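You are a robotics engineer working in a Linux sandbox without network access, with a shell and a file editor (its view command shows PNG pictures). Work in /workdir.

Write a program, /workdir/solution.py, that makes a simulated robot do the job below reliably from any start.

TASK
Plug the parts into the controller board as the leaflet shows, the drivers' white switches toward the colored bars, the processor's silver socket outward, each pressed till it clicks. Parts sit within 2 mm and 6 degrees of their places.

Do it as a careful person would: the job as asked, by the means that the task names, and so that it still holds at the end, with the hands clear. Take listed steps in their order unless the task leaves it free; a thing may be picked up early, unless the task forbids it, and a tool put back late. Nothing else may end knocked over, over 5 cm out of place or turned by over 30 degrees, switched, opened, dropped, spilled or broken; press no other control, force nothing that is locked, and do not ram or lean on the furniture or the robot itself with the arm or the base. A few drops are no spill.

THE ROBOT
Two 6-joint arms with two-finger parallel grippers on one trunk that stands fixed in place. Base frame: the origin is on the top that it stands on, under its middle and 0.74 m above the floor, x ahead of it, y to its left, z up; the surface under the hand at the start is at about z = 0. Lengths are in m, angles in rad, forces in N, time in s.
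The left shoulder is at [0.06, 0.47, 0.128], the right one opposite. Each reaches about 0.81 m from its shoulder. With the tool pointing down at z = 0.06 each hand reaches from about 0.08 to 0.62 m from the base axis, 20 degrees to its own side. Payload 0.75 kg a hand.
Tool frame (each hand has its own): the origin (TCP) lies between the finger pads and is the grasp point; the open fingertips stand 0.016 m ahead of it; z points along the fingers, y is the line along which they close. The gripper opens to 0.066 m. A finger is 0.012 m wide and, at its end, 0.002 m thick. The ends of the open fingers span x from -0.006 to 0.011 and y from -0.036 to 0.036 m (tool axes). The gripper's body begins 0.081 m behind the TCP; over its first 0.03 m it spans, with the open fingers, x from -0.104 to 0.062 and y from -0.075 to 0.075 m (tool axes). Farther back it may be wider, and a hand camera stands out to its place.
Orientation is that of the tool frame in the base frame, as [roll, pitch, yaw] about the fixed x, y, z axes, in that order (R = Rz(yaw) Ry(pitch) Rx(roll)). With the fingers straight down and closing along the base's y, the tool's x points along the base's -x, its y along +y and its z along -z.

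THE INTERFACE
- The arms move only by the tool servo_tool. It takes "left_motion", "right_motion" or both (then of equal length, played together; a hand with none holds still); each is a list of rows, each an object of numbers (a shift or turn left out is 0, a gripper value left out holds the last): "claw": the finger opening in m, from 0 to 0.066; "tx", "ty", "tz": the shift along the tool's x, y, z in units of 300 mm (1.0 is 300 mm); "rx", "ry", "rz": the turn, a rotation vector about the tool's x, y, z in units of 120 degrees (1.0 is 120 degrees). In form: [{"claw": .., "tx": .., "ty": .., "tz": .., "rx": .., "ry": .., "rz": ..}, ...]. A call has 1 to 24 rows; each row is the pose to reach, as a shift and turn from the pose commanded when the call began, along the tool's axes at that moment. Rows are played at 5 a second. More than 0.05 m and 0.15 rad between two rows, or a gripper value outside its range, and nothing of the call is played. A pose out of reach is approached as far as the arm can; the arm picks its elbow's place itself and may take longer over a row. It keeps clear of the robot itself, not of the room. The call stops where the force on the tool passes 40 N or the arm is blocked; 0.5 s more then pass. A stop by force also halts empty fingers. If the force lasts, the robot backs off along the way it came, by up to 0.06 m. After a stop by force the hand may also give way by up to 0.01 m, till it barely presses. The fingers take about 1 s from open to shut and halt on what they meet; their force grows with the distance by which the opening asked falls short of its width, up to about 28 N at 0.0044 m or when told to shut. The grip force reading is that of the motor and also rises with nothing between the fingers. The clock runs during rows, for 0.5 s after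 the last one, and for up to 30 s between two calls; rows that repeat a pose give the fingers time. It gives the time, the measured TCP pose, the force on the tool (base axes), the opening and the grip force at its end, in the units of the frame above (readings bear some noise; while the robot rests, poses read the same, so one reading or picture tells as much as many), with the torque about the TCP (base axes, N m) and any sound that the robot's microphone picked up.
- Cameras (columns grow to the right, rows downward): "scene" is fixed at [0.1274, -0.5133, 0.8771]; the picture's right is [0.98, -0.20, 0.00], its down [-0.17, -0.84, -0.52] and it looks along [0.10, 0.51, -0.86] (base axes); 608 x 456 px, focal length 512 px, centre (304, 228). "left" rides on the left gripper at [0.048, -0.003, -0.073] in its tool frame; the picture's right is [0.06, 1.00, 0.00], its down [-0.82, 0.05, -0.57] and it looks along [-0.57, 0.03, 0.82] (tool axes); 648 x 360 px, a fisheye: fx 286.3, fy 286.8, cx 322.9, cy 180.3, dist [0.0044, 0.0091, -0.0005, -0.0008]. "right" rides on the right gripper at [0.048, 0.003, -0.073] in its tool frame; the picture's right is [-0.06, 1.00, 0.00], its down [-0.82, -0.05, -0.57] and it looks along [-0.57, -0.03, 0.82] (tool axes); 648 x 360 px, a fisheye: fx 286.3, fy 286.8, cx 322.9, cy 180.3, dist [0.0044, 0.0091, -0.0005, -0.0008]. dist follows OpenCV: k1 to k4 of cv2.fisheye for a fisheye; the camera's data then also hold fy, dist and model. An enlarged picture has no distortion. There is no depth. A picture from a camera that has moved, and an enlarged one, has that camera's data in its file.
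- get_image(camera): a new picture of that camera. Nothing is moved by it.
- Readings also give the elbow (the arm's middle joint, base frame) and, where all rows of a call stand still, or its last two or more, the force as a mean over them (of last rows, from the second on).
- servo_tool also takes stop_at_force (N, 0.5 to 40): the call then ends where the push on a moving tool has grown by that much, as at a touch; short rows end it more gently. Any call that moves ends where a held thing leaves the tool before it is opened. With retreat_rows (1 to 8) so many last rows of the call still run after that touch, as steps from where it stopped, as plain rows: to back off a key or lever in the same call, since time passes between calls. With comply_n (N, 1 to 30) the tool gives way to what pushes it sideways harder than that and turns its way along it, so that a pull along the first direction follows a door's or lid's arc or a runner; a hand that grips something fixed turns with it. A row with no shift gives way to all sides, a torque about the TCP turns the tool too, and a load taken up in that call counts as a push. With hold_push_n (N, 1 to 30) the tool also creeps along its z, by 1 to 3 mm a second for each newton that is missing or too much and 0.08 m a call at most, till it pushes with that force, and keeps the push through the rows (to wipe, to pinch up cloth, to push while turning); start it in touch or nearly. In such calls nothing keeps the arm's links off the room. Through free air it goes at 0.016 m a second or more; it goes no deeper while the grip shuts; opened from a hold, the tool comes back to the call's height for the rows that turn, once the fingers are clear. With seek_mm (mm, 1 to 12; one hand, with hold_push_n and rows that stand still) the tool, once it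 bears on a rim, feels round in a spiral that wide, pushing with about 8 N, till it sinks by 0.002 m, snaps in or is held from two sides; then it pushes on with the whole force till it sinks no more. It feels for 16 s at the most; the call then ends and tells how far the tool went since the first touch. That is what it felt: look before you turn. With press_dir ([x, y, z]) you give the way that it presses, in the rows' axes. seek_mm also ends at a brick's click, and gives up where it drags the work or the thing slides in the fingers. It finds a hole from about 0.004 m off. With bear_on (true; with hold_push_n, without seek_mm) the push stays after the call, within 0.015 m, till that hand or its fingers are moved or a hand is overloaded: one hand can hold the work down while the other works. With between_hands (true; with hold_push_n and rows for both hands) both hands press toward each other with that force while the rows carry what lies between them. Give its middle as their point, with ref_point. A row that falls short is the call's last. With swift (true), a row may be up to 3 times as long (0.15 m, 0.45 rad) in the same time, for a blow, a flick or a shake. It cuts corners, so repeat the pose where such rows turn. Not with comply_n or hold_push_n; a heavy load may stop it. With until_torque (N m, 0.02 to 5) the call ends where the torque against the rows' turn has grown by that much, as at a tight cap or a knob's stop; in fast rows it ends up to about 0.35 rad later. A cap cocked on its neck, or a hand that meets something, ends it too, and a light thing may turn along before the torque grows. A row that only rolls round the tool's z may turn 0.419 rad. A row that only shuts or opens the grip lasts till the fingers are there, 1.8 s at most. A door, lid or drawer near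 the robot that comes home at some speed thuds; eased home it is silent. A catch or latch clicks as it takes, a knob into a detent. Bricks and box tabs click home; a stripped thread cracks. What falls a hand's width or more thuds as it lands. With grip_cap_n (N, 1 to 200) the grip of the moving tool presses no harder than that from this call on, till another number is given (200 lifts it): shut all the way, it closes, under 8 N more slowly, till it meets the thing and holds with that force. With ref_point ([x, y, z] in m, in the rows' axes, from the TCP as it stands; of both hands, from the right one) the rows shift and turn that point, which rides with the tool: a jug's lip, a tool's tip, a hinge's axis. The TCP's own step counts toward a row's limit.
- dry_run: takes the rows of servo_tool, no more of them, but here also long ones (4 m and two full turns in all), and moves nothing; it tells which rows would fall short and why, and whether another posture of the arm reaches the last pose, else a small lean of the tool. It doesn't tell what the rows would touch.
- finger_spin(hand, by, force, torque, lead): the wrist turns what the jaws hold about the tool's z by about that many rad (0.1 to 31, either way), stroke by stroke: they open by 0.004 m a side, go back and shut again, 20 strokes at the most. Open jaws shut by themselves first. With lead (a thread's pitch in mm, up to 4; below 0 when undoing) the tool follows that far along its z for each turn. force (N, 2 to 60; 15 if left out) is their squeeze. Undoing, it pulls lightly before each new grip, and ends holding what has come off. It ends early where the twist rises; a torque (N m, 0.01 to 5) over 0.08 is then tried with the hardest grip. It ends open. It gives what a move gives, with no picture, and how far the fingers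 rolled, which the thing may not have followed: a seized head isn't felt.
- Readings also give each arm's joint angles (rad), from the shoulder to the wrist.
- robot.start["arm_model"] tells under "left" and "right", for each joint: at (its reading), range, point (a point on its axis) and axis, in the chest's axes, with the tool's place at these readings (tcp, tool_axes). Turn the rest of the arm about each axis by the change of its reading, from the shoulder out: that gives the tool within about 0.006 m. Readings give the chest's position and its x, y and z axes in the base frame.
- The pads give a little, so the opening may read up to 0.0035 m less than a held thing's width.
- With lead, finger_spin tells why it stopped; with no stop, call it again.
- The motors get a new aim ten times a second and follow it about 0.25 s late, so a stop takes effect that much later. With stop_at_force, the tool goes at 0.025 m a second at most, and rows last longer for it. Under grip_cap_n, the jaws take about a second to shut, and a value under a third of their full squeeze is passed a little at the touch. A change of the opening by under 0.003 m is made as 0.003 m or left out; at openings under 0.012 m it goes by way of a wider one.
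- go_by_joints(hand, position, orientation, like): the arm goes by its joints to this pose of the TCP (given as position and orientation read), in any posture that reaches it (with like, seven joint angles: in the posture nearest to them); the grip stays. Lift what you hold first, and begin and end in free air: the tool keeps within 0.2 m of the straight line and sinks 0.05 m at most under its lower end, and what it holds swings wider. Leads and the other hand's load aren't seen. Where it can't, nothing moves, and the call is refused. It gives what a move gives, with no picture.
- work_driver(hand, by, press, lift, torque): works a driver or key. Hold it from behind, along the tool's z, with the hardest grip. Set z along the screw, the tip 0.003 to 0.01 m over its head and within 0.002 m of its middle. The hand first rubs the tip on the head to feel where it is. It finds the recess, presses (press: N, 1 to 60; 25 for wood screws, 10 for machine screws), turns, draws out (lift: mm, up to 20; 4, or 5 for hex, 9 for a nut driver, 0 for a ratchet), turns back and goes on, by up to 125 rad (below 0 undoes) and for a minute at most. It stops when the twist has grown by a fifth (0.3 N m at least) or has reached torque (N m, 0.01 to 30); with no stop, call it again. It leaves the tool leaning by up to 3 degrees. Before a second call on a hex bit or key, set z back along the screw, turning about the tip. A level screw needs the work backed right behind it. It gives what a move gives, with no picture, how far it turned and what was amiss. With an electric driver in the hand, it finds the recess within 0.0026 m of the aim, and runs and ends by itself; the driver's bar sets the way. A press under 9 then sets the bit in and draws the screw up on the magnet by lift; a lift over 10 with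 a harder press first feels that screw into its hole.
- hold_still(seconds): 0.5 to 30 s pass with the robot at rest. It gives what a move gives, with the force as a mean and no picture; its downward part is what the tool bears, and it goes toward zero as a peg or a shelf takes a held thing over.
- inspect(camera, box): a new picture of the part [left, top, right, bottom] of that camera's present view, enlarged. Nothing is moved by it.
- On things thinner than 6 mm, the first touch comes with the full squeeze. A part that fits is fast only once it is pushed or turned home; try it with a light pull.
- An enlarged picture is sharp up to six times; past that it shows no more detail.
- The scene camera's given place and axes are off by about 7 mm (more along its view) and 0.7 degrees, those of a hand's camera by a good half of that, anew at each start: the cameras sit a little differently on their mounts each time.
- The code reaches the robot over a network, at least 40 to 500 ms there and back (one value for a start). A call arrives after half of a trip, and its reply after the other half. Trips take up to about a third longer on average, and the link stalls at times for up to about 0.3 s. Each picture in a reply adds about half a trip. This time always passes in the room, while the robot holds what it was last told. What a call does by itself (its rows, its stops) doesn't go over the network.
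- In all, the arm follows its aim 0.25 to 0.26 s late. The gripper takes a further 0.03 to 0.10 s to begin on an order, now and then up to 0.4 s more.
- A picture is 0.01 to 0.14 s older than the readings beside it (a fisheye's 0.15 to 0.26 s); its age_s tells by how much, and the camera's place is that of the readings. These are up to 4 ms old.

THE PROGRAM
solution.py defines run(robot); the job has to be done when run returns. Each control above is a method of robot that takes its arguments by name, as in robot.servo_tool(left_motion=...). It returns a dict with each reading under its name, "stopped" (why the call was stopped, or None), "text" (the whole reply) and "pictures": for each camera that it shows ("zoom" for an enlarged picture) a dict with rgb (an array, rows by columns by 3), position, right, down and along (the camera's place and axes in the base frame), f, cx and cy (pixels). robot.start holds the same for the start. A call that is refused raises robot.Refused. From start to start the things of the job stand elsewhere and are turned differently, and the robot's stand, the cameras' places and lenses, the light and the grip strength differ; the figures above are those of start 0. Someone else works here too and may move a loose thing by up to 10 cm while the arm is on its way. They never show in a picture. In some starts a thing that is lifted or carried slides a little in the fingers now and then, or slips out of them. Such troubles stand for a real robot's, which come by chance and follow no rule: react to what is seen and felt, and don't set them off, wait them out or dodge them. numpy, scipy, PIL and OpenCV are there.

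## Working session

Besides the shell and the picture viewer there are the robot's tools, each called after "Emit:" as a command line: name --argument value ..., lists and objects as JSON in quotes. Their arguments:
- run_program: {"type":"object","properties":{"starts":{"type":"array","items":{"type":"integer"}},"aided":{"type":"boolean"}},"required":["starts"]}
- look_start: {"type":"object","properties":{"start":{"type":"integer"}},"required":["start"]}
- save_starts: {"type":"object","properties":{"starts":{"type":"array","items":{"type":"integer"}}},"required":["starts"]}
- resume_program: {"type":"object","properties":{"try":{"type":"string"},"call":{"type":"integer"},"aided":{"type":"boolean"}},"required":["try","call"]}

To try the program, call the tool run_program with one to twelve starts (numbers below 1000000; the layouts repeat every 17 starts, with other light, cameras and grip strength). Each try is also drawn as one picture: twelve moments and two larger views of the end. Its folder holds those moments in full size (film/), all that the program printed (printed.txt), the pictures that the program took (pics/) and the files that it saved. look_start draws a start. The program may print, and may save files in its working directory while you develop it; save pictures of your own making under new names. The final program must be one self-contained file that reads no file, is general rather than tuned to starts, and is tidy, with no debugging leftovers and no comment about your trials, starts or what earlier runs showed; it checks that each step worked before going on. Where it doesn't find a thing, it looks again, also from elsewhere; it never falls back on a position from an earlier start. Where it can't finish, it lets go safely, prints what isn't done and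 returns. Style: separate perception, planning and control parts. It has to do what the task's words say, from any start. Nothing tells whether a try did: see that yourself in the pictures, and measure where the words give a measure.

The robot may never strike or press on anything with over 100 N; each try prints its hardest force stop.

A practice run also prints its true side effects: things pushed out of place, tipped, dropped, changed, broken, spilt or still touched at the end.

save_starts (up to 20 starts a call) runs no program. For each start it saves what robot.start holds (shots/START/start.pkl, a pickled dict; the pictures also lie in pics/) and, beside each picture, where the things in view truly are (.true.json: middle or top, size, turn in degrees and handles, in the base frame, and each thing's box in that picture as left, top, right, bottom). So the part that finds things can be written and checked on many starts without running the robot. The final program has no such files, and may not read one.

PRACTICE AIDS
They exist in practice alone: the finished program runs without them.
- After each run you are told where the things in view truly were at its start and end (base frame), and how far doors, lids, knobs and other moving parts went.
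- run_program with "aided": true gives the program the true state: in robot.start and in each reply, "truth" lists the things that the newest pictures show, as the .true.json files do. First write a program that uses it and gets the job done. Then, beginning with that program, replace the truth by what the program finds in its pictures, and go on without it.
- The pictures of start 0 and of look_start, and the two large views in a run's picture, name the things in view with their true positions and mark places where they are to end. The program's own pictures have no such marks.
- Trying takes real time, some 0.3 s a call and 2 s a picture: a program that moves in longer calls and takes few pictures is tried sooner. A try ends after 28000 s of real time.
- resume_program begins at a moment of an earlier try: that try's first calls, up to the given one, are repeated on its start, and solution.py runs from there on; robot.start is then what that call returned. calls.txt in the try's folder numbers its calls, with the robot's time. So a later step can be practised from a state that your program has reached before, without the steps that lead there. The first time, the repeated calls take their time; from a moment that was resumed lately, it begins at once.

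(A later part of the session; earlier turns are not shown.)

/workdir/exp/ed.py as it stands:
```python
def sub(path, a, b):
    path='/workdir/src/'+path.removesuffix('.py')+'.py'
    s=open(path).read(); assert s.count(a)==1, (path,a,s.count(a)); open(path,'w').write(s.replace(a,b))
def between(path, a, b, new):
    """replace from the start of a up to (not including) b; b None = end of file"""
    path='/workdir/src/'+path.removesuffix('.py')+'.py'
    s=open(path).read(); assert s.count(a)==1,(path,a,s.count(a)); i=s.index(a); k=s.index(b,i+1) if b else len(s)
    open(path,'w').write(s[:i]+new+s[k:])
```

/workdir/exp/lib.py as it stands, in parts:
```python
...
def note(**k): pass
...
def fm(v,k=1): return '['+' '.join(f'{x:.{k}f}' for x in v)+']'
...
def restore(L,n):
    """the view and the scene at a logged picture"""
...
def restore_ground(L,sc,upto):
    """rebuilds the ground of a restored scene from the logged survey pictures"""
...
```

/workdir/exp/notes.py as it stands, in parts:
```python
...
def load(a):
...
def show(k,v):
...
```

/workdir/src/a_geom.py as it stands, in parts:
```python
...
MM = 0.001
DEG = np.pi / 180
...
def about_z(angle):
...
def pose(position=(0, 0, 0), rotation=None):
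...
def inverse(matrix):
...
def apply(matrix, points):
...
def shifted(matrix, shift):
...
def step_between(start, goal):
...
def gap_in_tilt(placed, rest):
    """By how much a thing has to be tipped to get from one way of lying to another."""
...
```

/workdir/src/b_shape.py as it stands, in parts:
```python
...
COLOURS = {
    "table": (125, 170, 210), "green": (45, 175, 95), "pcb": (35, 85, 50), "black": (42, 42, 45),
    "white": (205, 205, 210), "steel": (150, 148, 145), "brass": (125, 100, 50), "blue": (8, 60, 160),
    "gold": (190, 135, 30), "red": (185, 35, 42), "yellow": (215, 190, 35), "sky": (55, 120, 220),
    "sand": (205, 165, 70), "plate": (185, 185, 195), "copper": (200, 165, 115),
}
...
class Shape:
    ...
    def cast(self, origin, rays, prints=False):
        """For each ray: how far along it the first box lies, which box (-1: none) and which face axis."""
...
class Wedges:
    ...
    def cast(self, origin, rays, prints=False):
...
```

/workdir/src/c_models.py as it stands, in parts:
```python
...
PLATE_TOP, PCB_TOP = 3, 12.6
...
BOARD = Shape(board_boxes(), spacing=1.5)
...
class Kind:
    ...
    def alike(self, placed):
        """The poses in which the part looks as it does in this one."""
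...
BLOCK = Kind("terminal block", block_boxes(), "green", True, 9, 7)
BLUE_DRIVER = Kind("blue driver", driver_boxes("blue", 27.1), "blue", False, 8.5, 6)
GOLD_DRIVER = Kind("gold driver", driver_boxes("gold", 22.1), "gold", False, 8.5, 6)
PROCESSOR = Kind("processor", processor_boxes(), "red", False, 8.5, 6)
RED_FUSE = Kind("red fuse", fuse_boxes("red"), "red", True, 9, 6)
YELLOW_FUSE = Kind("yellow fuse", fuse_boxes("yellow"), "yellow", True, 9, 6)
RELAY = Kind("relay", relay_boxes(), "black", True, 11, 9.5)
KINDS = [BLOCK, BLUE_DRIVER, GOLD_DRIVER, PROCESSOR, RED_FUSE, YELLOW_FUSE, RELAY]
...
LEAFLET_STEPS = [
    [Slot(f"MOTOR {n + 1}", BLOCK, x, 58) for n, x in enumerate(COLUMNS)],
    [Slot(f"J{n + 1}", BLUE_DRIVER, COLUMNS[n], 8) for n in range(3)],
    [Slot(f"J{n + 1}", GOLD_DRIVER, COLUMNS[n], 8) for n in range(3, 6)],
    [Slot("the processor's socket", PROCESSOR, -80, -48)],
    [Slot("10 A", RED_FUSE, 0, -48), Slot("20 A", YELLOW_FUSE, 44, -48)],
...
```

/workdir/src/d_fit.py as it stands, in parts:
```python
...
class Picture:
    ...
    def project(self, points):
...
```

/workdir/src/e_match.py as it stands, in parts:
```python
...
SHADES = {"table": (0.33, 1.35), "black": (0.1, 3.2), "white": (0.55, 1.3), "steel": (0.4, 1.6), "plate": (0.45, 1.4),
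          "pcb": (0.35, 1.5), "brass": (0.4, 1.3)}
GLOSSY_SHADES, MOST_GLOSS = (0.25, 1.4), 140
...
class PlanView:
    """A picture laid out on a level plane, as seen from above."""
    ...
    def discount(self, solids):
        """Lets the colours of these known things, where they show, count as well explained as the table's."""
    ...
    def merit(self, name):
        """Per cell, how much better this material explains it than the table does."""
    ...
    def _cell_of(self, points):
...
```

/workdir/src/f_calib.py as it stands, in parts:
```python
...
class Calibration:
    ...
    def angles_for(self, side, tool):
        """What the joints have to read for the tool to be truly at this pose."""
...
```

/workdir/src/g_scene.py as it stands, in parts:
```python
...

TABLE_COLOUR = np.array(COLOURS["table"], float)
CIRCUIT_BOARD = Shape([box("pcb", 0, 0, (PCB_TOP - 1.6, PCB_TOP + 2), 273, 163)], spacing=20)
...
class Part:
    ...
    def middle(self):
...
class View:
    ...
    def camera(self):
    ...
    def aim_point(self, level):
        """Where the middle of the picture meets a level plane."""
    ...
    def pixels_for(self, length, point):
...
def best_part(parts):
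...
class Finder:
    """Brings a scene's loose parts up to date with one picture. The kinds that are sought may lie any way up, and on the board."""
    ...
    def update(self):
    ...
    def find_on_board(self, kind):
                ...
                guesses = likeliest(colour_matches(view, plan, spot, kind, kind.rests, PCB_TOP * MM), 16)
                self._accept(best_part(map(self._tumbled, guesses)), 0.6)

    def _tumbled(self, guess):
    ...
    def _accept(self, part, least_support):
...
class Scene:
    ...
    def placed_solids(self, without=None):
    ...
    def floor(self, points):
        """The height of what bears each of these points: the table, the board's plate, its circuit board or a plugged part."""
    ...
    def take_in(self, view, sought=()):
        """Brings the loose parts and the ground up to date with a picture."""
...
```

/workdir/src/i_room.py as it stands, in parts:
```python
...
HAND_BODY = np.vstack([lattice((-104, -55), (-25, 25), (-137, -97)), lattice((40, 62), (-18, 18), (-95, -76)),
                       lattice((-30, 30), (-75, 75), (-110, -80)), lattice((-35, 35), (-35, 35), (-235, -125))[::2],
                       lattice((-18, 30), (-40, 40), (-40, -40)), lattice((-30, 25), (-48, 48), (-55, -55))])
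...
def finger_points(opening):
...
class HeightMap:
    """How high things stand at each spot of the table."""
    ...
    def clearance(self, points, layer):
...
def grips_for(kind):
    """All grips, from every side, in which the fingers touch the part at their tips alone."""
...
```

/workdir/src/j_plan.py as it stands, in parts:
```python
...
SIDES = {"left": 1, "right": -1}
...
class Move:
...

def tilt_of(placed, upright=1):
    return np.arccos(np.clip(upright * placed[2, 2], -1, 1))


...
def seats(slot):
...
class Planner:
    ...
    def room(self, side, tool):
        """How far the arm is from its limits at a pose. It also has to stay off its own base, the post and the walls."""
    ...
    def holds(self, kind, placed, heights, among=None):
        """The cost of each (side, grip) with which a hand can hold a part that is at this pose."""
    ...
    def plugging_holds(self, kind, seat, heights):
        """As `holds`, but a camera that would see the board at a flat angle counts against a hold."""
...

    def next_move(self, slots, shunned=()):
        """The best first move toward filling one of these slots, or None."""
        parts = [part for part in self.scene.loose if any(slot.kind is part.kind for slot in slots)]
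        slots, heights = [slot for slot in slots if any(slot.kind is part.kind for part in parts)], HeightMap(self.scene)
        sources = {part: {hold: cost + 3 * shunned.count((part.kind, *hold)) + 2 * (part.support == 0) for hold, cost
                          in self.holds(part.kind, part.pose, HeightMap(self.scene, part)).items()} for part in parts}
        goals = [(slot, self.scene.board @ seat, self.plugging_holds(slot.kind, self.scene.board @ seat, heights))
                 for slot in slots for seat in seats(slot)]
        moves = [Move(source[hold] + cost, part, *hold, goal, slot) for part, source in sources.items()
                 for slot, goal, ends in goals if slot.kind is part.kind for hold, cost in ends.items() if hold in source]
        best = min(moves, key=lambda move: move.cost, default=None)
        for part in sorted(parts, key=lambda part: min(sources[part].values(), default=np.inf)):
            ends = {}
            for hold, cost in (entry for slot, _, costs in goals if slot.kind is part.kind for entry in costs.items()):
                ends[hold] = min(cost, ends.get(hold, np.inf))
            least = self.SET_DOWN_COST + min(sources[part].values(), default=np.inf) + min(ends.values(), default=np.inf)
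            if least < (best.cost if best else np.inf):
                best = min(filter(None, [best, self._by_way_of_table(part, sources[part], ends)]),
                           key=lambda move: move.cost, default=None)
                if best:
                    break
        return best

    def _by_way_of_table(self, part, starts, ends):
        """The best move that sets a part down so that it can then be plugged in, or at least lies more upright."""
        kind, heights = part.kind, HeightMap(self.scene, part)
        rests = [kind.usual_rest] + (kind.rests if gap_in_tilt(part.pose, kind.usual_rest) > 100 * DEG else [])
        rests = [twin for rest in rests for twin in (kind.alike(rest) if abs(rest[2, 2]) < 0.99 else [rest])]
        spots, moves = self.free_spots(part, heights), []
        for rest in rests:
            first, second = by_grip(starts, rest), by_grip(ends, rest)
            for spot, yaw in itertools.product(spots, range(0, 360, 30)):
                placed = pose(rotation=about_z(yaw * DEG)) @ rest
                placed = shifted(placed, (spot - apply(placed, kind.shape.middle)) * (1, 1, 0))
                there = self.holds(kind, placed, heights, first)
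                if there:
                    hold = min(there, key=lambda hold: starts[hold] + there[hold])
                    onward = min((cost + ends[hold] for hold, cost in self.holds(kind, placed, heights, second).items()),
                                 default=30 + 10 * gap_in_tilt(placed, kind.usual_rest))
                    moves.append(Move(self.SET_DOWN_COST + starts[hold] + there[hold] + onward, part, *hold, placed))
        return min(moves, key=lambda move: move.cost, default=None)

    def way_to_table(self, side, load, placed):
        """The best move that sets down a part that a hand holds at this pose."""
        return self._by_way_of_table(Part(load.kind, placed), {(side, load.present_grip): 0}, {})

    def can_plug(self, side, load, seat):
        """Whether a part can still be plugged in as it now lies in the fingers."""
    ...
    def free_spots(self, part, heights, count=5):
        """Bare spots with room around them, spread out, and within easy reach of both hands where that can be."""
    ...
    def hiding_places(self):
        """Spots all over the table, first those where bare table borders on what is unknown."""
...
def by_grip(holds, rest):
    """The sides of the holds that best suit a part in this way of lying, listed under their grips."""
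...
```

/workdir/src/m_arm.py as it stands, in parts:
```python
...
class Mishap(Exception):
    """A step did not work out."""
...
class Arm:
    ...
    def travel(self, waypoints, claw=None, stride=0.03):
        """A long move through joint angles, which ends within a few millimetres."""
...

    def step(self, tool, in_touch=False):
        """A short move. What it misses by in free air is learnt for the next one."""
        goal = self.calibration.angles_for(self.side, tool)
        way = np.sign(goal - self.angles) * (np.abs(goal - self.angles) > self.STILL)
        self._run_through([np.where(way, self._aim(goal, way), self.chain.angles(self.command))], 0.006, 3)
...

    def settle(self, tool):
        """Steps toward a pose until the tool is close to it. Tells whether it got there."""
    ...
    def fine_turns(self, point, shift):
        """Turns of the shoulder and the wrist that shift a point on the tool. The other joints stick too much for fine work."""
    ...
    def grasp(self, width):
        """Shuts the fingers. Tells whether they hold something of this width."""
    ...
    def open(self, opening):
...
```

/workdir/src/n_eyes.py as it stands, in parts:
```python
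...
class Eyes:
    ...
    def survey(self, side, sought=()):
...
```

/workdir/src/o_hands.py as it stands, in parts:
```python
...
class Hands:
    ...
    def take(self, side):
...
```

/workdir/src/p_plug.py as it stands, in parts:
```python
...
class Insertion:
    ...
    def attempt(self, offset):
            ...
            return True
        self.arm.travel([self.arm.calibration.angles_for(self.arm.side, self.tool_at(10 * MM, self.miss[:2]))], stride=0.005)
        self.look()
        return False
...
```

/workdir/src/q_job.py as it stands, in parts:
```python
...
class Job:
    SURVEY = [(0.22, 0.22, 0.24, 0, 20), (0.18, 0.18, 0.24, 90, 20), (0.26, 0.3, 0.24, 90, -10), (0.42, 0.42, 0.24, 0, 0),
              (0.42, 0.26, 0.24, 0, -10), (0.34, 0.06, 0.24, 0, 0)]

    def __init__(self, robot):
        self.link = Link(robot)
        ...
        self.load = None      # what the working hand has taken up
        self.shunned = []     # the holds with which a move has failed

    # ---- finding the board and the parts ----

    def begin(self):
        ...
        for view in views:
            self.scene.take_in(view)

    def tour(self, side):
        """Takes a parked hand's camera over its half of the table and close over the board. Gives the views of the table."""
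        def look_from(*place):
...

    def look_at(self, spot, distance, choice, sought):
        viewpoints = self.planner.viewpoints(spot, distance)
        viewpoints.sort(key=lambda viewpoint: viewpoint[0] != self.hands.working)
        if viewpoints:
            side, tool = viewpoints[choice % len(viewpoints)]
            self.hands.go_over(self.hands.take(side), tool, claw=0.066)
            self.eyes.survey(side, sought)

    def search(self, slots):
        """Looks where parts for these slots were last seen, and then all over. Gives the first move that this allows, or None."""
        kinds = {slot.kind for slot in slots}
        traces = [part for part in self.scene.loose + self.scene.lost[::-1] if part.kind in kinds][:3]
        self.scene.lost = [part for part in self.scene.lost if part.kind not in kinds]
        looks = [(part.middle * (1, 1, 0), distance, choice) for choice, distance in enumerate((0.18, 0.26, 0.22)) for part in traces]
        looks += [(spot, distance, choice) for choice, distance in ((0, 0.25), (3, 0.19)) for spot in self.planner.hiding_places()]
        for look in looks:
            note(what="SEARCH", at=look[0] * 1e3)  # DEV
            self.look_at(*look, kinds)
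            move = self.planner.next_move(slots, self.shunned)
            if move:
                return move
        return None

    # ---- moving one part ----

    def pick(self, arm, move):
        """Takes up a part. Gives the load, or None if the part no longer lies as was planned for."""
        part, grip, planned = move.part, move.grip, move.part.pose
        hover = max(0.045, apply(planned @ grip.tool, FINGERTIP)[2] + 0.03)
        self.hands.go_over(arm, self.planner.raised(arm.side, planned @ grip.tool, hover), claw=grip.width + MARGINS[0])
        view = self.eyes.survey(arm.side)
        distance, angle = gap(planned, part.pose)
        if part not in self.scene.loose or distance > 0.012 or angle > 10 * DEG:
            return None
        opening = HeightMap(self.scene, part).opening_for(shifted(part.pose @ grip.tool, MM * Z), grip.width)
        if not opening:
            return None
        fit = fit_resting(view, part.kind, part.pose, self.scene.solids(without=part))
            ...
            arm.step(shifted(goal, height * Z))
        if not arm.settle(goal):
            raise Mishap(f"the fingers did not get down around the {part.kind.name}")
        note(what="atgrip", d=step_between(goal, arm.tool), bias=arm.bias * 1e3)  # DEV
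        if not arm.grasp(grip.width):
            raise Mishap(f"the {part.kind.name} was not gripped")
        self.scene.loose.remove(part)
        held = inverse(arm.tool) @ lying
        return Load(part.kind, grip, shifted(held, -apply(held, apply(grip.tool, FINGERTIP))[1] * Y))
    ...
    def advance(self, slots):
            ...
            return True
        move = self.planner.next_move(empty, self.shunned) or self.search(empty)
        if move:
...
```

```bash
cd /workdir/exp && sed -n 1,40p ../src/b_shape.py | grep -n "COLOURS" ; grep -n -A8 "^COLOURS" ../src/*.py | cut -c1-220; cat > w14.py <<'EOF'
# lists the dropped parts of the drop lab with the survey pictures that show them
from lib import *
from notes import load
import pickle
NAMES={'green terminal block':BLOCK,'blue stepper driver':BLUE_DRIVER,'gold stepper driver':GOLD_DRIVER,'red processor module':PROCESSOR,'red fuse':RED_FUSE,'yellow fuse':YELLOW_FUSE,'black relay':RELAY}
cases=[]
for run in sys.argv[1:]:
    L=load(run);groups={}
    for e in L:
        if 'state' not in e or e['kw']['box']!=[162,0,486,180] or e['n']<45: continue
        b=e['state']['board']
        for x in e.get('truth') or []:
            k=NAMES[x['name']];p=apply(inverse(b),np.array(x['centre']))*1e3
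            near=abs(p[0])<160 and abs(p[1])<105
            seated=any(s.kind is k and np.hypot(p[0]-s.x,p[1]-s.y)<9 for s in SLOT.values()) and x['tilt']<8
            if near and not seated and p[2]<45: groups.setdefault((k.name,tuple(x['centre']),x['tilt']),[]).append(e['n'])
    for g,ns in groups.items(): print(run,g,len(ns),ns[:7]);cases.append((run,g,ns))
pickle.dump(cases,open('/workdir/tmp/cases.pkl','wb'))
EOF
sed -i '1a import sys' w14.py; ls ../runs | grep ^022 | tr '\n' ' '; python w14.py $(ls ../runs | grep ^022 | sed 's/022_start/22:/')
```

```text
7:COLOURS = {
34:        self.colour = np.array([COLOURS[b[2]] for b in boxes], float)
../src/b_shape.py:7:COLOURS = {
../src/b_shape.py-8-    "table": (125, 170, 210), "green": (45, 175, 95), "pcb": (35, 85, 50), "black": (42, 42, 45),
../src/b_shape.py-9-    "white": (205, 205, 210), "steel": (150, 148, 145), "brass": (125, 100, 50), "blue": (8, 60, 160),
../src/b_shape.py-10-    "gold": (190, 135, 30), "red": (185, 35, 42), "yellow": (215, 190, 35), "sky": (55, 120, 220),
../src/b_shape.py-11-    "sand": (205, 165, 70), "plate": (185, 185, 195), "copper": (200, 165, 115),
../src/b_shape.py-12-}
../src/b_shape.py-13-
../src/b_shape.py-14-
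../src/b_shape.py-15-def box(colour, x, y, z, size_x, size_y, bevel=0.0, disc=False):
022_start222 022_start226 022_start228 022_start232 022_start233 022_start234 022_start235 022_start236 22:232 ('red fuse', (0.431, 0.123, 0.005), 91) 35 [66, 87, 112, 126, 150, 175, 177]
22:232 ('blue driver', (0.306, 0.036, 0.028), 93) 15 [270, 293, 297, 300, 303, 306, 308]
22:234 ('red fuse', (0.298, 0.113, 0.005), 90) 216 [64, 86, 112, 139, 142, 165, 185]
22:234 ('yellow fuse', (0.476, 0.101, 0.006), 101) 426 [64, 86, 112, 139, 142, 165, 185]
22:234 ('terminal block', (0.485, 0.032, 0.008), 93) 415 [214, 216, 218, 221, 224, 227, 229]
22:235 ('red fuse', (0.263, -0.094, 0.004), 89) 269 [67, 91, 113, 141, 170, 198, 223]
22:235 ('blue driver', (0.373, 0.134, 0.031), 155) 3 [238, 253, 257]
22:235 ('blue driver', (0.372, 0.124, 0.024), 100) 1 [370]
22:235 ('blue driver', (0.331, 0.138, 0.026), 0) 2 [479, 482]
22:235 ('blue driver', (0.373, 0.125, 0.024), 100) 262 [479, 482, 508, 510, 512, 515, 518]
22:236 ('terminal block', (0.235, -0.028, 0.011), 0) 1 [64]
22:236 ('red fuse', (0.305, 0.218, 0.003), 93) 401 [64, 87, 106, 148, 189, 235, 237]
22:236 ('terminal block', (0.366, -0.006, 0.023), 110) 6 [106, 148, 189, 235, 237, 241]
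22:236 ('gold driver', (0.36, 0.009, 0.024), 0) 1 [402]
22:236 ('gold driver', (0.363, 0.006, 0.024), 0) 1 [511]
22:236 ('gold driver', (0.363, 0.005, 0.024), 0) 1 [575]
22:236 ('gold driver', (0.372, 0.028, 0.024), 180) 387 [648, 660, 683, 685, 687, 690, 694]
```

```bash
cd /workdir/exp && cat > /tmp/x.py <<'EOF'
from ed import *
between('e_match','    def match(self',None,'''    def _outline(self, shape, placed, reach=0):
        """The first and last cells of a window on a model that leaves room to slide, and the model's material in each cell."""
        cells, size = self._cell_of(apply(placed, shape.corners)), len(self.grid)
        low = np.clip(np.floor(cells.min(axis=0)).astype(int), reach, size - reach - 2)
        high = np.clip(np.ceil(cells.max(axis=0)).astype(int) + 1, low + 1, size - reach)
        window = self.grid[low[1]:high[1], low[0]:high[0]]
        rays = (window.reshape(-1, 3) - self.eye) @ placed[:3, :3]
        which = shape.cast(apply(inverse(placed), self.eye), rays, prints=True)[1]
        return low, high, shape.names[which].reshape(window.shape[:2])

    def mean_merit(self, shape, placed):
        low, high, names = self._outline(shape, placed)
        total = sum(self.merit(name)[low[1]:high[1], low[0]:high[0]][names == name].sum() for name in set(names.ravel()) - {""})
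        return total / max(1, np.sum(names != ""))

    def match(self, shape, placed, slide):
        """Slides the model by up to `slide` from a pose. Gives the area that it explains at best, and the pose."""
        reach = int(slide / self.cell)
        low, high, names = self._outline(shape, placed, reach)
        score = np.zeros((2 * reach + 1,) * 2, np.float32)
        for name in set(names.ravel()) - {""}:
            region = self.merit(name)[low[1] - reach:high[1] + reach, low[0] - reach:high[0] + reach]
            score += cv2.matchTemplate(region, (names == name).astype(np.float32), cv2.TM_CCORR)
        down, across = np.unravel_index(score.argmax(), score.shape)
        return score.max() * self.cell ** 2, shifted(placed, np.array([across - reach, down - reach, 0]) * self.cell)
''')
EOF
PYTHONPATH=.:$PYTHONPATH python /tmp/x.py; cat > /tmp/y.py <<'EOF'
from lib import *
from notes import load
ims=[]
for run,n in (('22:234',242),('22:234',310),('22:236',683),('22:235',510),('22:236',237),('22:232',297)):
    L=load(run)
    while 'state' not in L[n]: n-=1
    v,sc=restore(L,n)
    plan=v.plan(v.aim_point(0.018),0.8*v.camera[2,3],0.0012);plan.discount([(BOARD,sc.board)]+sc.placed_solids())
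    a=np.clip(plan.rgb,0,255).astype(np.uint8)*plan.valid[...,None];b=np.uint8(np.dstack([plan.table_cost*plan.valid,np.clip(plan.merit('green'),0,1),np.clip(plan.merit('black'),0,1)])*255)
    ims+=[cv2.resize(x,(330,330),interpolation=cv2.INTER_AREA) for x in (a,b)]
show(ims,4,1)
EOF
rm -f ../tmp/a.png; PYTHONPATH=.:$PYTHONPATH python /tmp/y.py
```

```text
(no output)
```

View /workdir/tmp/a.png

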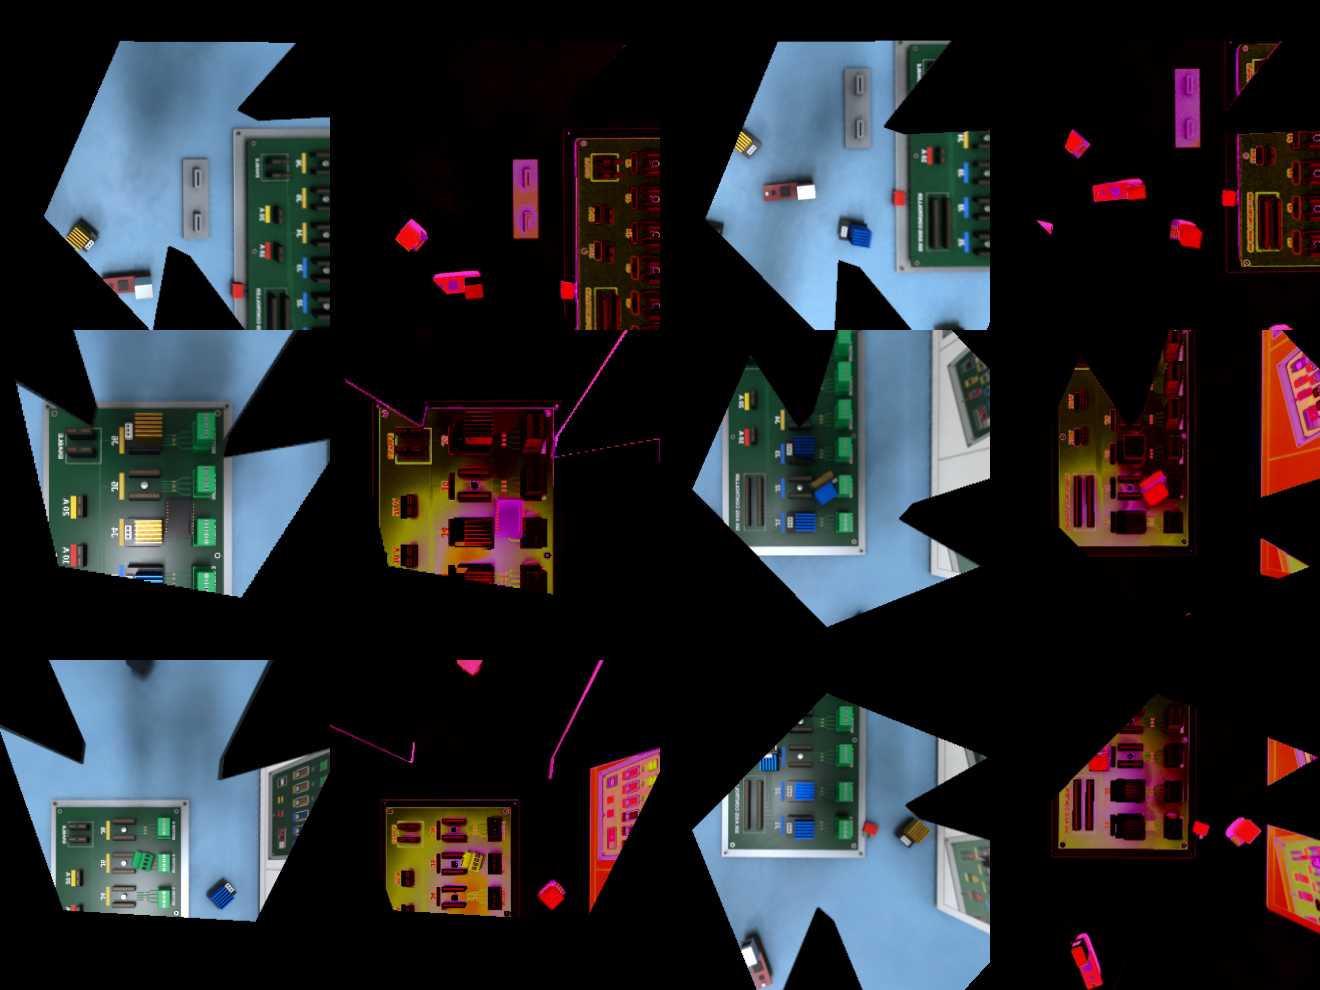

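```bash
cd /workdir/exp && cat > /tmp/y.py <<'EOF'
from lib import *
from notes import load
def tint(rgb,name):
    c=np.array(COLOURS[name],float);t=c-c.mean();s=rgb@t/(t@t);return s,rgb.mean(axis=-1)-s*c.mean(),np.linalg.norm(rgb-rgb.mean(axis=-1)[:,None]-s[:,None]*t,axis=1)
for run,ns in (('22:234',(242,310,800)),('22:236',(237,683)),('22:235',(510,515)),('22:232',(297,303)),('22:233',(30,200)),('21:210',(36,300)),('21:213',(36,300)),('21:216',(36,300))):
    L=load(run)
    for n in ns:
        while 'state' not in L[n]: n-=1
        v,sc=restore(L,n)
        plan=v.plan(v.aim_point(0.018),0.8*v.camera[2,3],0.0012)
        rays=plan.grid.reshape(-1,3)-plan.eye;nearest,names=np.full(len(rays),np.inf),np.full(len(rays),'table',object)
        for shape,placed in [(BOARD,sc.board)]+sc.placed_solids():
            reach,which,_=shape.cast(apply(inverse(placed),plan.eye),rays@placed[:3,:3],prints=True);names[reach<nearest]=shape.names[which[reach<nearest]];nearest=np.minimum(nearest,reach)
        out=f'{run} {n}'
        for name in('pcb','green'):
            m=cv2.erode(np.uint8((names==name).reshape(plan.valid.shape)&plan.valid),np.ones((5,5),np.uint8))>0
            if m.sum()>30:
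                s,g,r=tint(plan.rgb[m],name);out+=f'  {name} shade {fm(np.percentile(s,[5,25,50,75,97]),2)} gloss {fm(np.percentile(g,[5,50,90]),0)} res {np.median(r):.0f}'
        print(out)
EOF
PYTHONPATH=.:$PYTHONPATH python /tmp/y.py
```

```text
22:234 242  pcb shade [0.37 0.65 0.77 0.81 0.91] gloss [-2 3 29] res 6
22:234 310  pcb shade [0.31 0.68 0.83 0.92 1.05] gloss [-5 2 46] res 7
22:234 800  pcb shade [0.16 0.42 0.50 0.61 0.78] gloss [-2 6 35] res 4  green shade [0.32 0.35 0.37 0.38 0.41] gloss [-15 -12 -10] res 2
22:236 237  pcb shade [0.16 0.30 0.51 0.67 1.32] gloss [11 59 151] res 6  green shade [0.59 0.80 0.85 0.94 0.96] gloss [6 44 66] res 6
22:236 683  pcb shade [-0.03 0.30 0.49 0.69 0.87] gloss [1 28 108] res 6  green shade [0.35 0.53 0.80 0.96 1.00] gloss [-21 -6 22] res 7
22:235 510  pcb shade [0.14 0.34 0.47 0.65 0.80] gloss [-2 17 78] res 6  green shade [0.39 0.53 0.62 0.88 1.00] gloss [-26 -16 -1] res 6
22:235 515
22:232 297  pcb shade [0.13 0.25 0.34 0.46 0.74] gloss [7 43 108] res 4  green shade [0.41 0.67 0.80 0.90 0.95] gloss [-18 -6 -1] res 6
22:232 303
22:233 30
22:233 199  pcb shade [0.04 0.20 0.31 0.45 1.07] gloss [-8 57 141] res 3  green shade [0.27 0.35 0.41 0.86 1.11] gloss [-17 -12 5] res 2
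21:210 36  pcb shade [0.21 0.33 0.41 0.54 0.77] gloss [6 34 104] res 6  green shade [0.19 0.28 0.56 0.68 0.78] gloss [-11 -3 11] res 3
21:210 298  pcb shade [0.17 0.35 0.58 0.70 1.13] gloss [-6 9 137] res 5  green shade [0.85 1.00 1.07 1.09 1.22] gloss [-32 55 82] res 15
21:213 36  pcb shade [0.22 0.37 0.54 0.69 0.93] gloss [5 30 106] res 6  green shade [0.16 0.31 0.49 0.62 0.91] gloss [-20 -13 -6] res 3
21:213 298
21:216 36  pcb shade [0.20 0.34 0.50 0.63 0.86] gloss [6 33 110] res 5  green shade [0.20 0.31 0.43 0.55 0.93] gloss [-18 -12 5] res 2
21:216 300  pcb shade [0.21 0.38 0.57 0.86 1.17] gloss [-6 10 148] res 5  green shade [0.68 0.89 1.14 1.22 1.30] gloss [-31 12 91] res 10
```

```bash
cd /workdir/exp && cat > /tmp/x.py <<'EOF'
from ed import *
sub('e_match','''          "pcb": (0.35, 1.5), "brass": (0.4, 1.3)}''','''          "brass": (0.4, 1.3)}''')
EOF
PYTHONPATH=.:$PYTHONPATH python /tmp/x.py; rm -f ../tmp/a.png; python w11.py 22:234 "terminal block" 210-260 "(0.485,0.030,0.008)" 8; grep -l "find_board\|search_board" *.py
```

```text
214 d 0.17 known [] found [('[484 27 7]', '0.85', 93)] 3s
216 d 0.25 known [('[484 27 7]', 93)] found [('[484 27 7]', '0.87', 93)] 4s
218 d 0.23 known [('[484 27 7]', 93)] found [('[484 27 7]', '0.88', 93)] 4s
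229 d 0.24 known [('[485 28 7]', 90)] found [('[485 28 7]', '0.76', 93)] 4s
233 d 0.22 known [('[485 28 7]', 90)] found [('[485 27 7]', '0.84', 93)] 3s
252 d 0.27 known [('[485 27 7]', 93)] found [('[484 27 7]', '0.86', 93)] 3s
d1.py
d2.py
d8.py
sv.py
```

View /workdir/tmp/a.png

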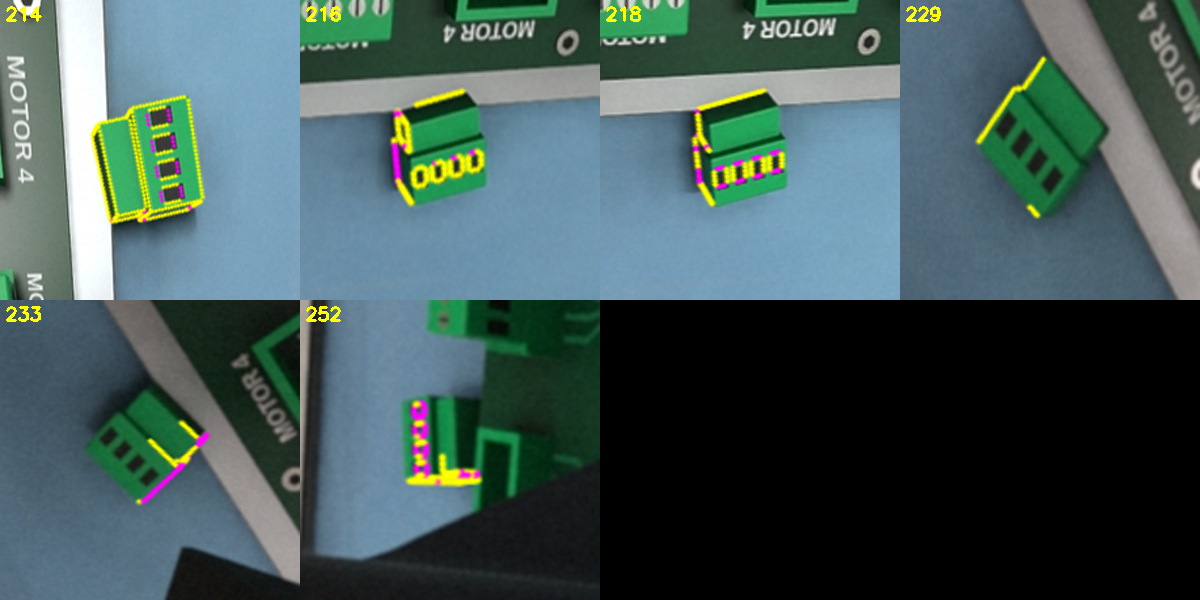

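```bash
cd /workdir/exp && cat > /tmp/y.py <<'EOF'
from lib import *
from notes import load
import time
L=load('22:234');v,sc=restore(L,216);first=restore(L,[e['n'] for e in L if 'state' in e and e['n']>42][0])[1];restore_ground(L,first,216);sc.ground=first.ground
P=Planner(sc);p=[p for p in sc.loose if p.kind is BLOCK][0];H=HeightMap(sc,p);h=P.holds(p.kind,p.pose,H)
print(fm(p.middle*1e3),p.pose[:3,:3].round(2).tolist(),len(h),[(s,round(g.width*1e3,1),round(float(c),1),round(np.degrees(tilt_of(p.pose@g.tool,-1))),round(np.degrees(tilt_of(g.tool,-1)))) for (s,g),c in sorted(h.items(),key=lambda x:x[1])])
for g in grips_for(BLOCK):
    t=p.pose@g.tool
    if tilt_of(t,-1)<62*DEG: print(round(g.width*1e3),round(np.degrees(tilt_of(t,-1))),round(np.degrees(tilt_of(g.tool,-1))),['%.2f'%P.room(s,t) for s in SIDES],'%.1f %.1f'%(1e3*H.clearance(apply(t,finger_points(g.width+0.006)),H.snug),1e3*H.clearance(apply(t,HAND_BODY),H.roomy)))
t0=time.time();m=P.next_move([s for s in LEAFLET_STEPS[0] if s not in sc.placed]);print(m and (m.side,m.slot,m.cost),time.time()-t0)
EOF
PYTHONPATH=.:$PYTHONPATH python /tmp/y.py
```

```text
[484.1 26.8 7.5] [[-0.19, 0.05, 0.98], [0.98, 0.01, 0.19], [0.0, 1.0, -0.05]] 6 [('left', 21.0, 1.3, 17, 110), ('left', 21.0, 1.3, 17, 110), ('left', 21.0, 2.3, 27, 120), ('left', 21.0, 2.3, 27, 120), ('right', 21.0, 2.4, 27, 120), ('right', 21.0, 2.4, 27, 120)]
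21 53 40 ['-1.41', '-1.75'] 3.3 -113.9
21 43 50 ['-1.32', '-1.66'] 3.9 -37.6
21 33 60 ['-1.21', '-1.56'] 4.6 -7.1
21 23 70 ['-1.08', '-1.44'] 5.4 26.3
21 13 80 ['-0.92', '-1.29'] 5.5 41.7
21 3 90 ['-0.71', '-1.10'] 4.6 22.0
21 7 100 ['-0.24', '-0.86'] 3.7 17.9
21 17 110 ['0.19', '-0.44'] 2.9 12.2
21 27 120 ['0.26', '0.19'] 2.1 5.0
21 37 130 ['0.29', '0.28'] -9.1 -3.3
21 47 140 ['0.29', '0.31'] -16.4 -24.3
21 57 150 ['0.26', '0.31'] -24.0 -51.3
21 57 150 ['0.27', '0.31'] -17.8 -26.9
21 47 140 ['0.29', '0.31'] -1.4 -16.3
21 37 130 ['0.29', '0.27'] 1.3 -6.4
21 27 120 ['0.25', '0.17'] 2.0 2.8
21 17 110 ['0.17', '-0.55'] 2.9 10.7
21 7 100 ['-0.42', '-0.91'] 3.7 17.3
21 3 90 ['-0.75', '-1.14'] 4.6 22.3
21 13 80 ['-0.95', '-1.32'] 5.5 -11.5
21 23 70 ['-1.11', '-1.46'] 5.4 -54.1
21 33 60 ['-1.23', '-1.58'] 4.6 -98.4
21 43 50 ['-1.34', '-1.68'] 3.9 -139.3
21 53 40 ['-1.42', '-1.76'] 3.4 -177.8
None 0.2676525115966797
```

```bash
cd /workdir/exp && cat > /tmp/x.py <<'EOF'
from ed import *
between('j_plan','    def _by_way_of_table','    def way_to_table','''    def _by_way_of_table(self, part, starts, ends):
        """The best move that sets a part down so that it can then be plugged in, or at least lies more upright."""
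        heights = HeightMap(self.scene, part)
        spots = self.free_spots(part, heights)
        for rests in ([part.kind.usual_rest], part.kind.rests):
            moves = [move for rest in rests for twin in (part.kind.alike(rest) if abs(rest[2, 2]) < 0.99 else [rest])
                     for move in self._set_downs(part, twin, spots, heights, starts, ends)]
            if moves:
                return cheapest(moves)
        return None

    def _set_downs(self, part, rest, spots, heights, starts, ends):
        kind, first, second = part.kind, by_grip(starts, rest), by_grip(ends, rest)
        for spot, yaw in itertools.product(spots, range(0, 360, 30)):
            placed = pose(rotation=about_z(yaw * DEG)) @ rest
            placed = shifted(placed, (spot - apply(placed, kind.shape.middle)) * (1, 1, 0))
            there = self.holds(kind, placed, heights, first)
            if there:
                hold = min(there, key=lambda hold: starts[hold] + there[hold])
                onward = min((cost + ends[hold] for hold, cost in self.holds(kind, placed, heights, second).items()),
                             default=30 + 10 * gap_in_tilt(placed, kind.usual_rest))
                yield Move(self.SET_DOWN_COST + starts[hold] + there[hold] + onward, part, *hold, placed)

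''')
between('j_plan','    def next_move','    def _by_way_of_table','''    def next_move(self, slots, shunned=()):
        """The best first move toward filling one of these slots, or None. What has fallen on the board comes first."""
        parts = [part for part in self.scene.loose if any(slot.kind is part.kind for slot in slots)]
        fallen = [part for part in parts if self.scene.floor(part.middle[None])[0] > 2 * PLATE_TOP * MM]
        return self._best_move(fallen, slots, shunned) or self._best_move(parts, slots, shunned)

    def _best_move(self, parts, slots, shunned):
        slots, heights = [slot for slot in slots if any(slot.kind is part.kind for part in parts)], HeightMap(self.scene)
        sources = {part: {hold: cost + 3 * shunned.count((part.kind, *hold)) + 2 * (part.support == 0) for hold, cost
                          in self.holds(part.kind, part.pose, HeightMap(self.scene, part)).items()} for part in parts}
        goals = [(slot, self.scene.board @ seat, self.plugging_holds(slot.kind, self.scene.board @ seat, heights))
                 for slot in slots for seat in seats(slot)]
        best = cheapest(Move(source[hold] + cost, part, *hold, goal, slot) for part, source in sources.items()
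                        for slot, goal, ends in goals if slot.kind is part.kind for hold, cost in ends.items() if hold in source)
        for part in sorted(parts, key=lambda part: min(sources[part].values(), default=np.inf)):
            ends = {}
            for hold, cost in (entry for slot, _, costs in goals if slot.kind is part.kind for entry in costs.items()):
                ends[hold] = min(cost, ends.get(hold, np.inf))
            least = self.SET_DOWN_COST + min(sources[part].values(), default=np.inf) + min(ends.values(), default=np.inf)
            if least < (best.cost if best else np.inf):
                best = cheapest([best, self._by_way_of_table(part, sources[part], ends)])
                if best:
                    break
        return best

''')
sub('j_plan','''def tilt_of(placed''','''def cheapest(moves):
    return min(filter(None, moves), key=lambda move: move.cost, default=None)


def tilt_of(placed''')
sub('g_scene','''                self._accept(best_part(map(self._tumbled, guesses)), 0.6)
''','''                parts = filter(None, map(self._tumbled, guesses))
                self._accept(best_part(part for part in parts if plan.mean_merit(*part.solid) > MEAN[0]), 0.6)
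''')
sub('g_scene','''TABLE_COLOUR = np''','''MEAN = [0.0]
TABLE_COLOUR = np''')
# guard
sub('m_arm','''    def step(self, tool, in_touch=False):
        """A short move. What it misses by in free air is learnt for the next one."""
        goal = self.calibration.angles_for(self.side, tool)
''','''    def _angles_for(self, tool):
        angles = self.calibration.angles_for(self.side, tool)
        if self.chain.room(angles) < -0.04:
            raise Mishap(f"the {self.side} arm does not reach the place")
        return angles

    def step(self, tool, in_touch=False):
        """A short move. What it misses by in free air is learnt for the next one."""
        goal = self._angles_for(tool)
''')
sub('m_arm','''        goal = self.calibration.angles_for(self.side, tool)
        slopes''','''        goal = self._angles_for(tool)
        slopes''')
sub('p_plug','''        self.arm.travel([self.arm.calibration.angles_for(self.arm.side, self.tool_at(10 * MM, self.miss[:2]))], stride=0.005)
''','''        lift = self.arm.fine_turns((self.board @ self.placed)[:3, 3], max(10 * MM - self.miss[2], 5 * MM) * Z)
        self.arm.travel([self.arm.angles + lift], stride=0.005)
''')
between('q_job','    def look_at','    # ---- moving one part','''    def look_at(self, spot, distance, choice, sought):
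        note(what="SEARCH", at=spot * 1e3)  # DEV
        viewpoints = self.planner.viewpoints(spot * (1, 1, 0), distance)
        viewpoints.sort(key=lambda viewpoint: viewpoint[0] != self.hands.working)
        if viewpoints:
            side, tool = viewpoints[choice % len(viewpoints)]
            self.hands.go_over(self.hands.take(side), tool, claw=0.066)
            self.eyes.survey(side, sought)

    def retrace(self, slots):
        """Looks where parts for these slots have vanished, as long as there are too few of them."""
        for lost in self.scene.lost[::-1]:
            needed = sum(slot.kind is lost.kind for slot in slots)
            if needed:
                self.scene.lost.remove(lost)
            for look in self.CLOSE_LOOKS:
                if sum(part.kind is lost.kind for part in self.scene.loose) < needed:
                    self.look_at(lost.middle, *look, [lost.kind])

    def search(self, slots):
        """Looks again at the known parts for these slots, and then all over. Gives the first move that this allows, or None."""
        kinds = {slot.kind for slot in slots}
        spots = [part.middle for part in self.scene.loose if part.kind in kinds][:3]
        close_looks = [(spot, *look) for look in self.CLOSE_LOOKS for spot in spots]
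        for _ in range(len(close_looks) + len(self.sweep)):
            if close_looks:
                self.look_at(*close_looks.pop(0), kinds)
            else:
                look = self.sweep.pop(0)      # a look that ends in a mishap is not tried again
                self.look_at(*look, kinds)
                self.sweep.append(look)
            move = self.planner.next_move(slots, self.shunned)
            if move:
                return move
        return None

''')
sub('q_job','''(0.34, 0.06, 0.24, 0, 0)]
''','''(0.34, 0.06, 0.24, 0, 0)]
    CLOSE_LOOKS = [(0.18, 0), (0.26, 1), (0.22, 4)]       # the distance, and which of the viewpoints
''')
sub('q_job','''        self.shunned = []     # the holds with which a move has failed
''','''        self.shunned = []     # the holds with which a move has failed
        self.sweep = []       # the looks that cover the table, the next one first
''')
sub('q_job','''            self.scene.take_in(view)

''','''            self.scene.take_in(view)
        self.sweep = [(spot, *look) for look in ((0.25, 0), (0.19, 3)) for spot in self.planner.hiding_places()]

''')
sub('q_job','''        move = self.planner.next_move(empty''','''        self.retrace(empty)
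        move = self.planner.next_move(empty''')
sub('q_job','''        if not arm.settle(goal):
            raise Mishap(f"the fingers did not get down around the {part.kind.name}")
        note(what="atgrip", d=step_between(goal, arm.tool), bias=arm.bias * 1e3)  # DEV
        if not arm.grasp(grip.width):
            raise Mishap(f"the {part.kind.name} was not gripped")
        self.scene.loose.remove(part)
''','''        gripped = arm.settle(goal) and arm.grasp(grip.width)
        note(what="atgrip", d=step_between(goal, arm.tool), bias=arm.bias * 1e3, w=arm.width * 1e3)  # DEV
        self.scene.loose.remove(part)
        if not gripped:
            self.scene.lost.append(part)
            raise Mishap(f"the {part.kind.name} was not gripped")
''')
EOF
PYTHONPATH=.:$PYTHONPATH python /tmp/x.py; PYTHONPATH=.:$PYTHONPATH python /tmp/y.py | tail -1; cat > w15.py <<'EOF'
# bench of the on-board finder: true finds and ghosts with their support and mean merit
from lib import *
from notes import load
import time,sys
NAMES={'green terminal block':BLOCK,'blue stepper driver':BLUE_DRIVER,'gold stepper driver':GOLD_DRIVER,'red processor module':PROCESSOR,'red fuse':RED_FUSE,'yellow fuse':YELLOW_FUSE,'black relay':RELAY}
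MEAN[0]=-1
_mm=PlanView.mean_merit;last={}
def mm(self,shape,placed): last[id(placed)]=_mm(self,shape,placed);return last[id(placed)]
PlanView.mean_merit=mm
for arg in sys.argv[1:]:
    run,ns=arg.split('@');L=load(run)
    for n in map(int,ns.split(',')):
        while 'state' not in L[n]: n-=1
        t0=time.time();out=[]
        for kind in KINDS:
            v,sc=restore(L,n);sc.loose=[p for p in sc.loose if sc.floor(p.middle[None])[0]<0.006];k=len(sc.loose)
            Finder(sc,v,[kind]).find_on_board(kind)
            for q in sc.loose[k:]:
                d=min([(np.linalg.norm((np.array(x['centre'])-q.middle)[:2]),x['tilt']) for x in L[n]['truth'] if NAMES[x['name']] is kind],default=(1,0))
                out.append(('TRUE ' if d[0]<0.016 else 'GHOST ')+f'{kind.name[:6]} s{q.support:.2f} m{last[id(q.pose)]:.2f} t{np.degrees(tilt_of(q.pose)):.0f}'+(f'/{d[1]}' if d[0]<0.016 else fm(apply(inverse(sc.board),q.middle)*1e3,0)))
        print(run,n,'%.0fs'%(time.time()-t0),' | '.join(out),flush=True)
EOF
(python w15.py 22:234@242,248,310,364,800,930 22:236@106,148,235,237,241,402,614,683,685,687 > ../tmp/b1.txt & python w15.py 22:235@238,253,370,508,510,512,518 22:232@270,293,297,300,303 21:210@36,298 21:216@36,300 > ../tmp/b2.txt; wait); cat ../tmp/b1.txt ../tmp/b2.txt
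```

```text
('left', None, np.float64(16.17477091493729)) 0.5208852291107178
22:234 242 5s 
22:234 248 2s 
22:234 310 4s 
22:234 364 4s 
22:234 800 4s 
22:234 930 2s 
22:236 106 1s 
22:236 148 1s 
22:236 235 3s TRUE termin s0.81 m0.42 t108/110
22:236 237 7s TRUE termin s0.87 m0.35 t101/110
22:236 241 1s 
22:236 402 1s 
22:236 614 9s 
22:236 683 3s 
22:236 685 7s 
22:236 687 5s 
22:235 238 2s 
22:235 253 2s 
22:235 370 2s 
22:235 508 6s TRUE blue d s0.69 m0.51 t99/100
22:235 510 9s TRUE blue d s0.79 m0.57 t99/100
22:235 512 8s TRUE blue d s0.75 m0.55 t100/100
22:235 518 3s 
22:232 270 1s 
22:232 293 5s 
22:232 297 7s 
22:232 300 6s 
22:232 303 1s 
21:210 36 2s 
21:210 298 1s 
21:216 36 2s 
21:216 300 1s 
```

```bash
cd /workdir/exp && cat > /tmp/x.py <<'EOF'
from ed import *
sub('g_scene','''MEAN = [0.0]
''','')
sub('g_scene','''> MEAN[0])''','''> 0.2)''')
EOF
PYTHONPATH=.:$PYTHONPATH python /tmp/x.py; sed -i '/^MEAN/d' w15.py; cat > /tmp/y.py <<'EOF'
from lib import *
from notes import load
import time
ims=[]
L=load('22:235');v,sc=restore(L,510);first=restore(L,[e['n'] for e in L if 'state' in e and e['n']>42][0])[1];restore_ground(L,first,60);sc.ground=first.ground
sc.loose=[p for p in sc.loose if p.kind is not BLUE_DRIVER];Finder(sc,v,[BLUE_DRIVER]).update()
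P=Planner(sc);p=[p for p in sc.loose if p.kind is BLUE_DRIVER][0];H=HeightMap(sc,p);h=P.holds(p.kind,p.pose,H)
print(fm(apply(inverse(sc.board),p.middle)*1e3),len(h),[(s,round(g.width*1e3,1),round(float(c),1),round(np.degrees(tilt_of(p.pose@g.tool,-1))),round(np.degrees(tilt_of(g.tool,-1)))) for (s,g),c in sorted(h.items(),key=lambda x:x[1])][:8])
for g in grips_for(p.kind):
    t=p.pose@g.tool
    if tilt_of(t,-1)<30*DEG and max(P.room(s,t) for s in SIDES)>0: print(round(g.width*1e3),round(np.degrees(tilt_of(t,-1))),round(np.degrees(tilt_of(g.tool,-1))),['%.2f'%P.room(s,t) for s in SIDES],'%.1f %.1f'%(1e3*H.clearance(apply(t,finger_points(g.width+0.006)),H.snug),1e3*H.clearance(apply(t,HAND_BODY),H.roomy)))
t0=time.time();m=P.next_move([s for s in LEAFLET_STEPS[1] if s not in sc.placed]);print(m and (m.side,m.slot,m.cost),time.time()-t0)
for run,n,pt in (('22:235',510,(0.373,0.125,0.024)),('22:235',238,(0.373,0.134,0.031)),('22:235',253,(0.373,0.134,0.031)),('22:235',518,(0.373,0.125,0.024)),('22:236',614,(0.363,0.005,0.024)),('22:236',106,(0.366,-0.006,0.023)),('22:236',685,(0.372,0.028,0.024)),('22:236',687,(0.372,0.028,0.024))):
    L=load(run)
    while 'state' not in L[n]: n-=1
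    v,sc=restore(L,n);u=v.picture.project(apply(inverse(v.camera),np.array(pt)));s=int(v.pixels_for(0.11,np.array(pt)))
    im=cv2.resize(cv2.getRectSubPix(v.picture.rgb,(s,s),tuple(map(float,u))),(300,300),interpolation=cv2.INTER_CUBIC);cv2.putText(im,str(n),(5,20),0,0.6,(255,255,0),2);ims.append(im)
show(ims,4,1)
EOF
rm -f ../tmp/a.png; PYTHONPATH=.:$PYTHONPATH python /tmp/y.py
```

```text
[-63.4 38.9 24.3] 0 []
32 30 70 ['0.66', '-1.65'] -10.9 6.4
32 21 80 ['0.62', '-1.51'] -10.1 14.5
32 12 90 ['0.63', '-1.34'] -9.3 21.2
32 9 100 ['0.70', '-1.11'] -8.5 26.1
32 14 110 ['0.71', '-0.79'] -8.5 25.6
32 23 120 ['0.64', '0.01'] -8.5 19.3
32 23 120 ['0.66', '0.01'] -8.5 17.5
32 14 110 ['0.72', '-0.86'] -8.5 24.6
32 9 100 ['0.69', '-1.16'] -8.5 26.0
32 12 90 ['0.63', '-1.37'] -9.2 22.0
32 21 80 ['0.62', '-1.54'] -10.1 16.1
32 30 70 ['0.66', '-1.68'] -10.9 8.8
None 0.3239266872406006
```

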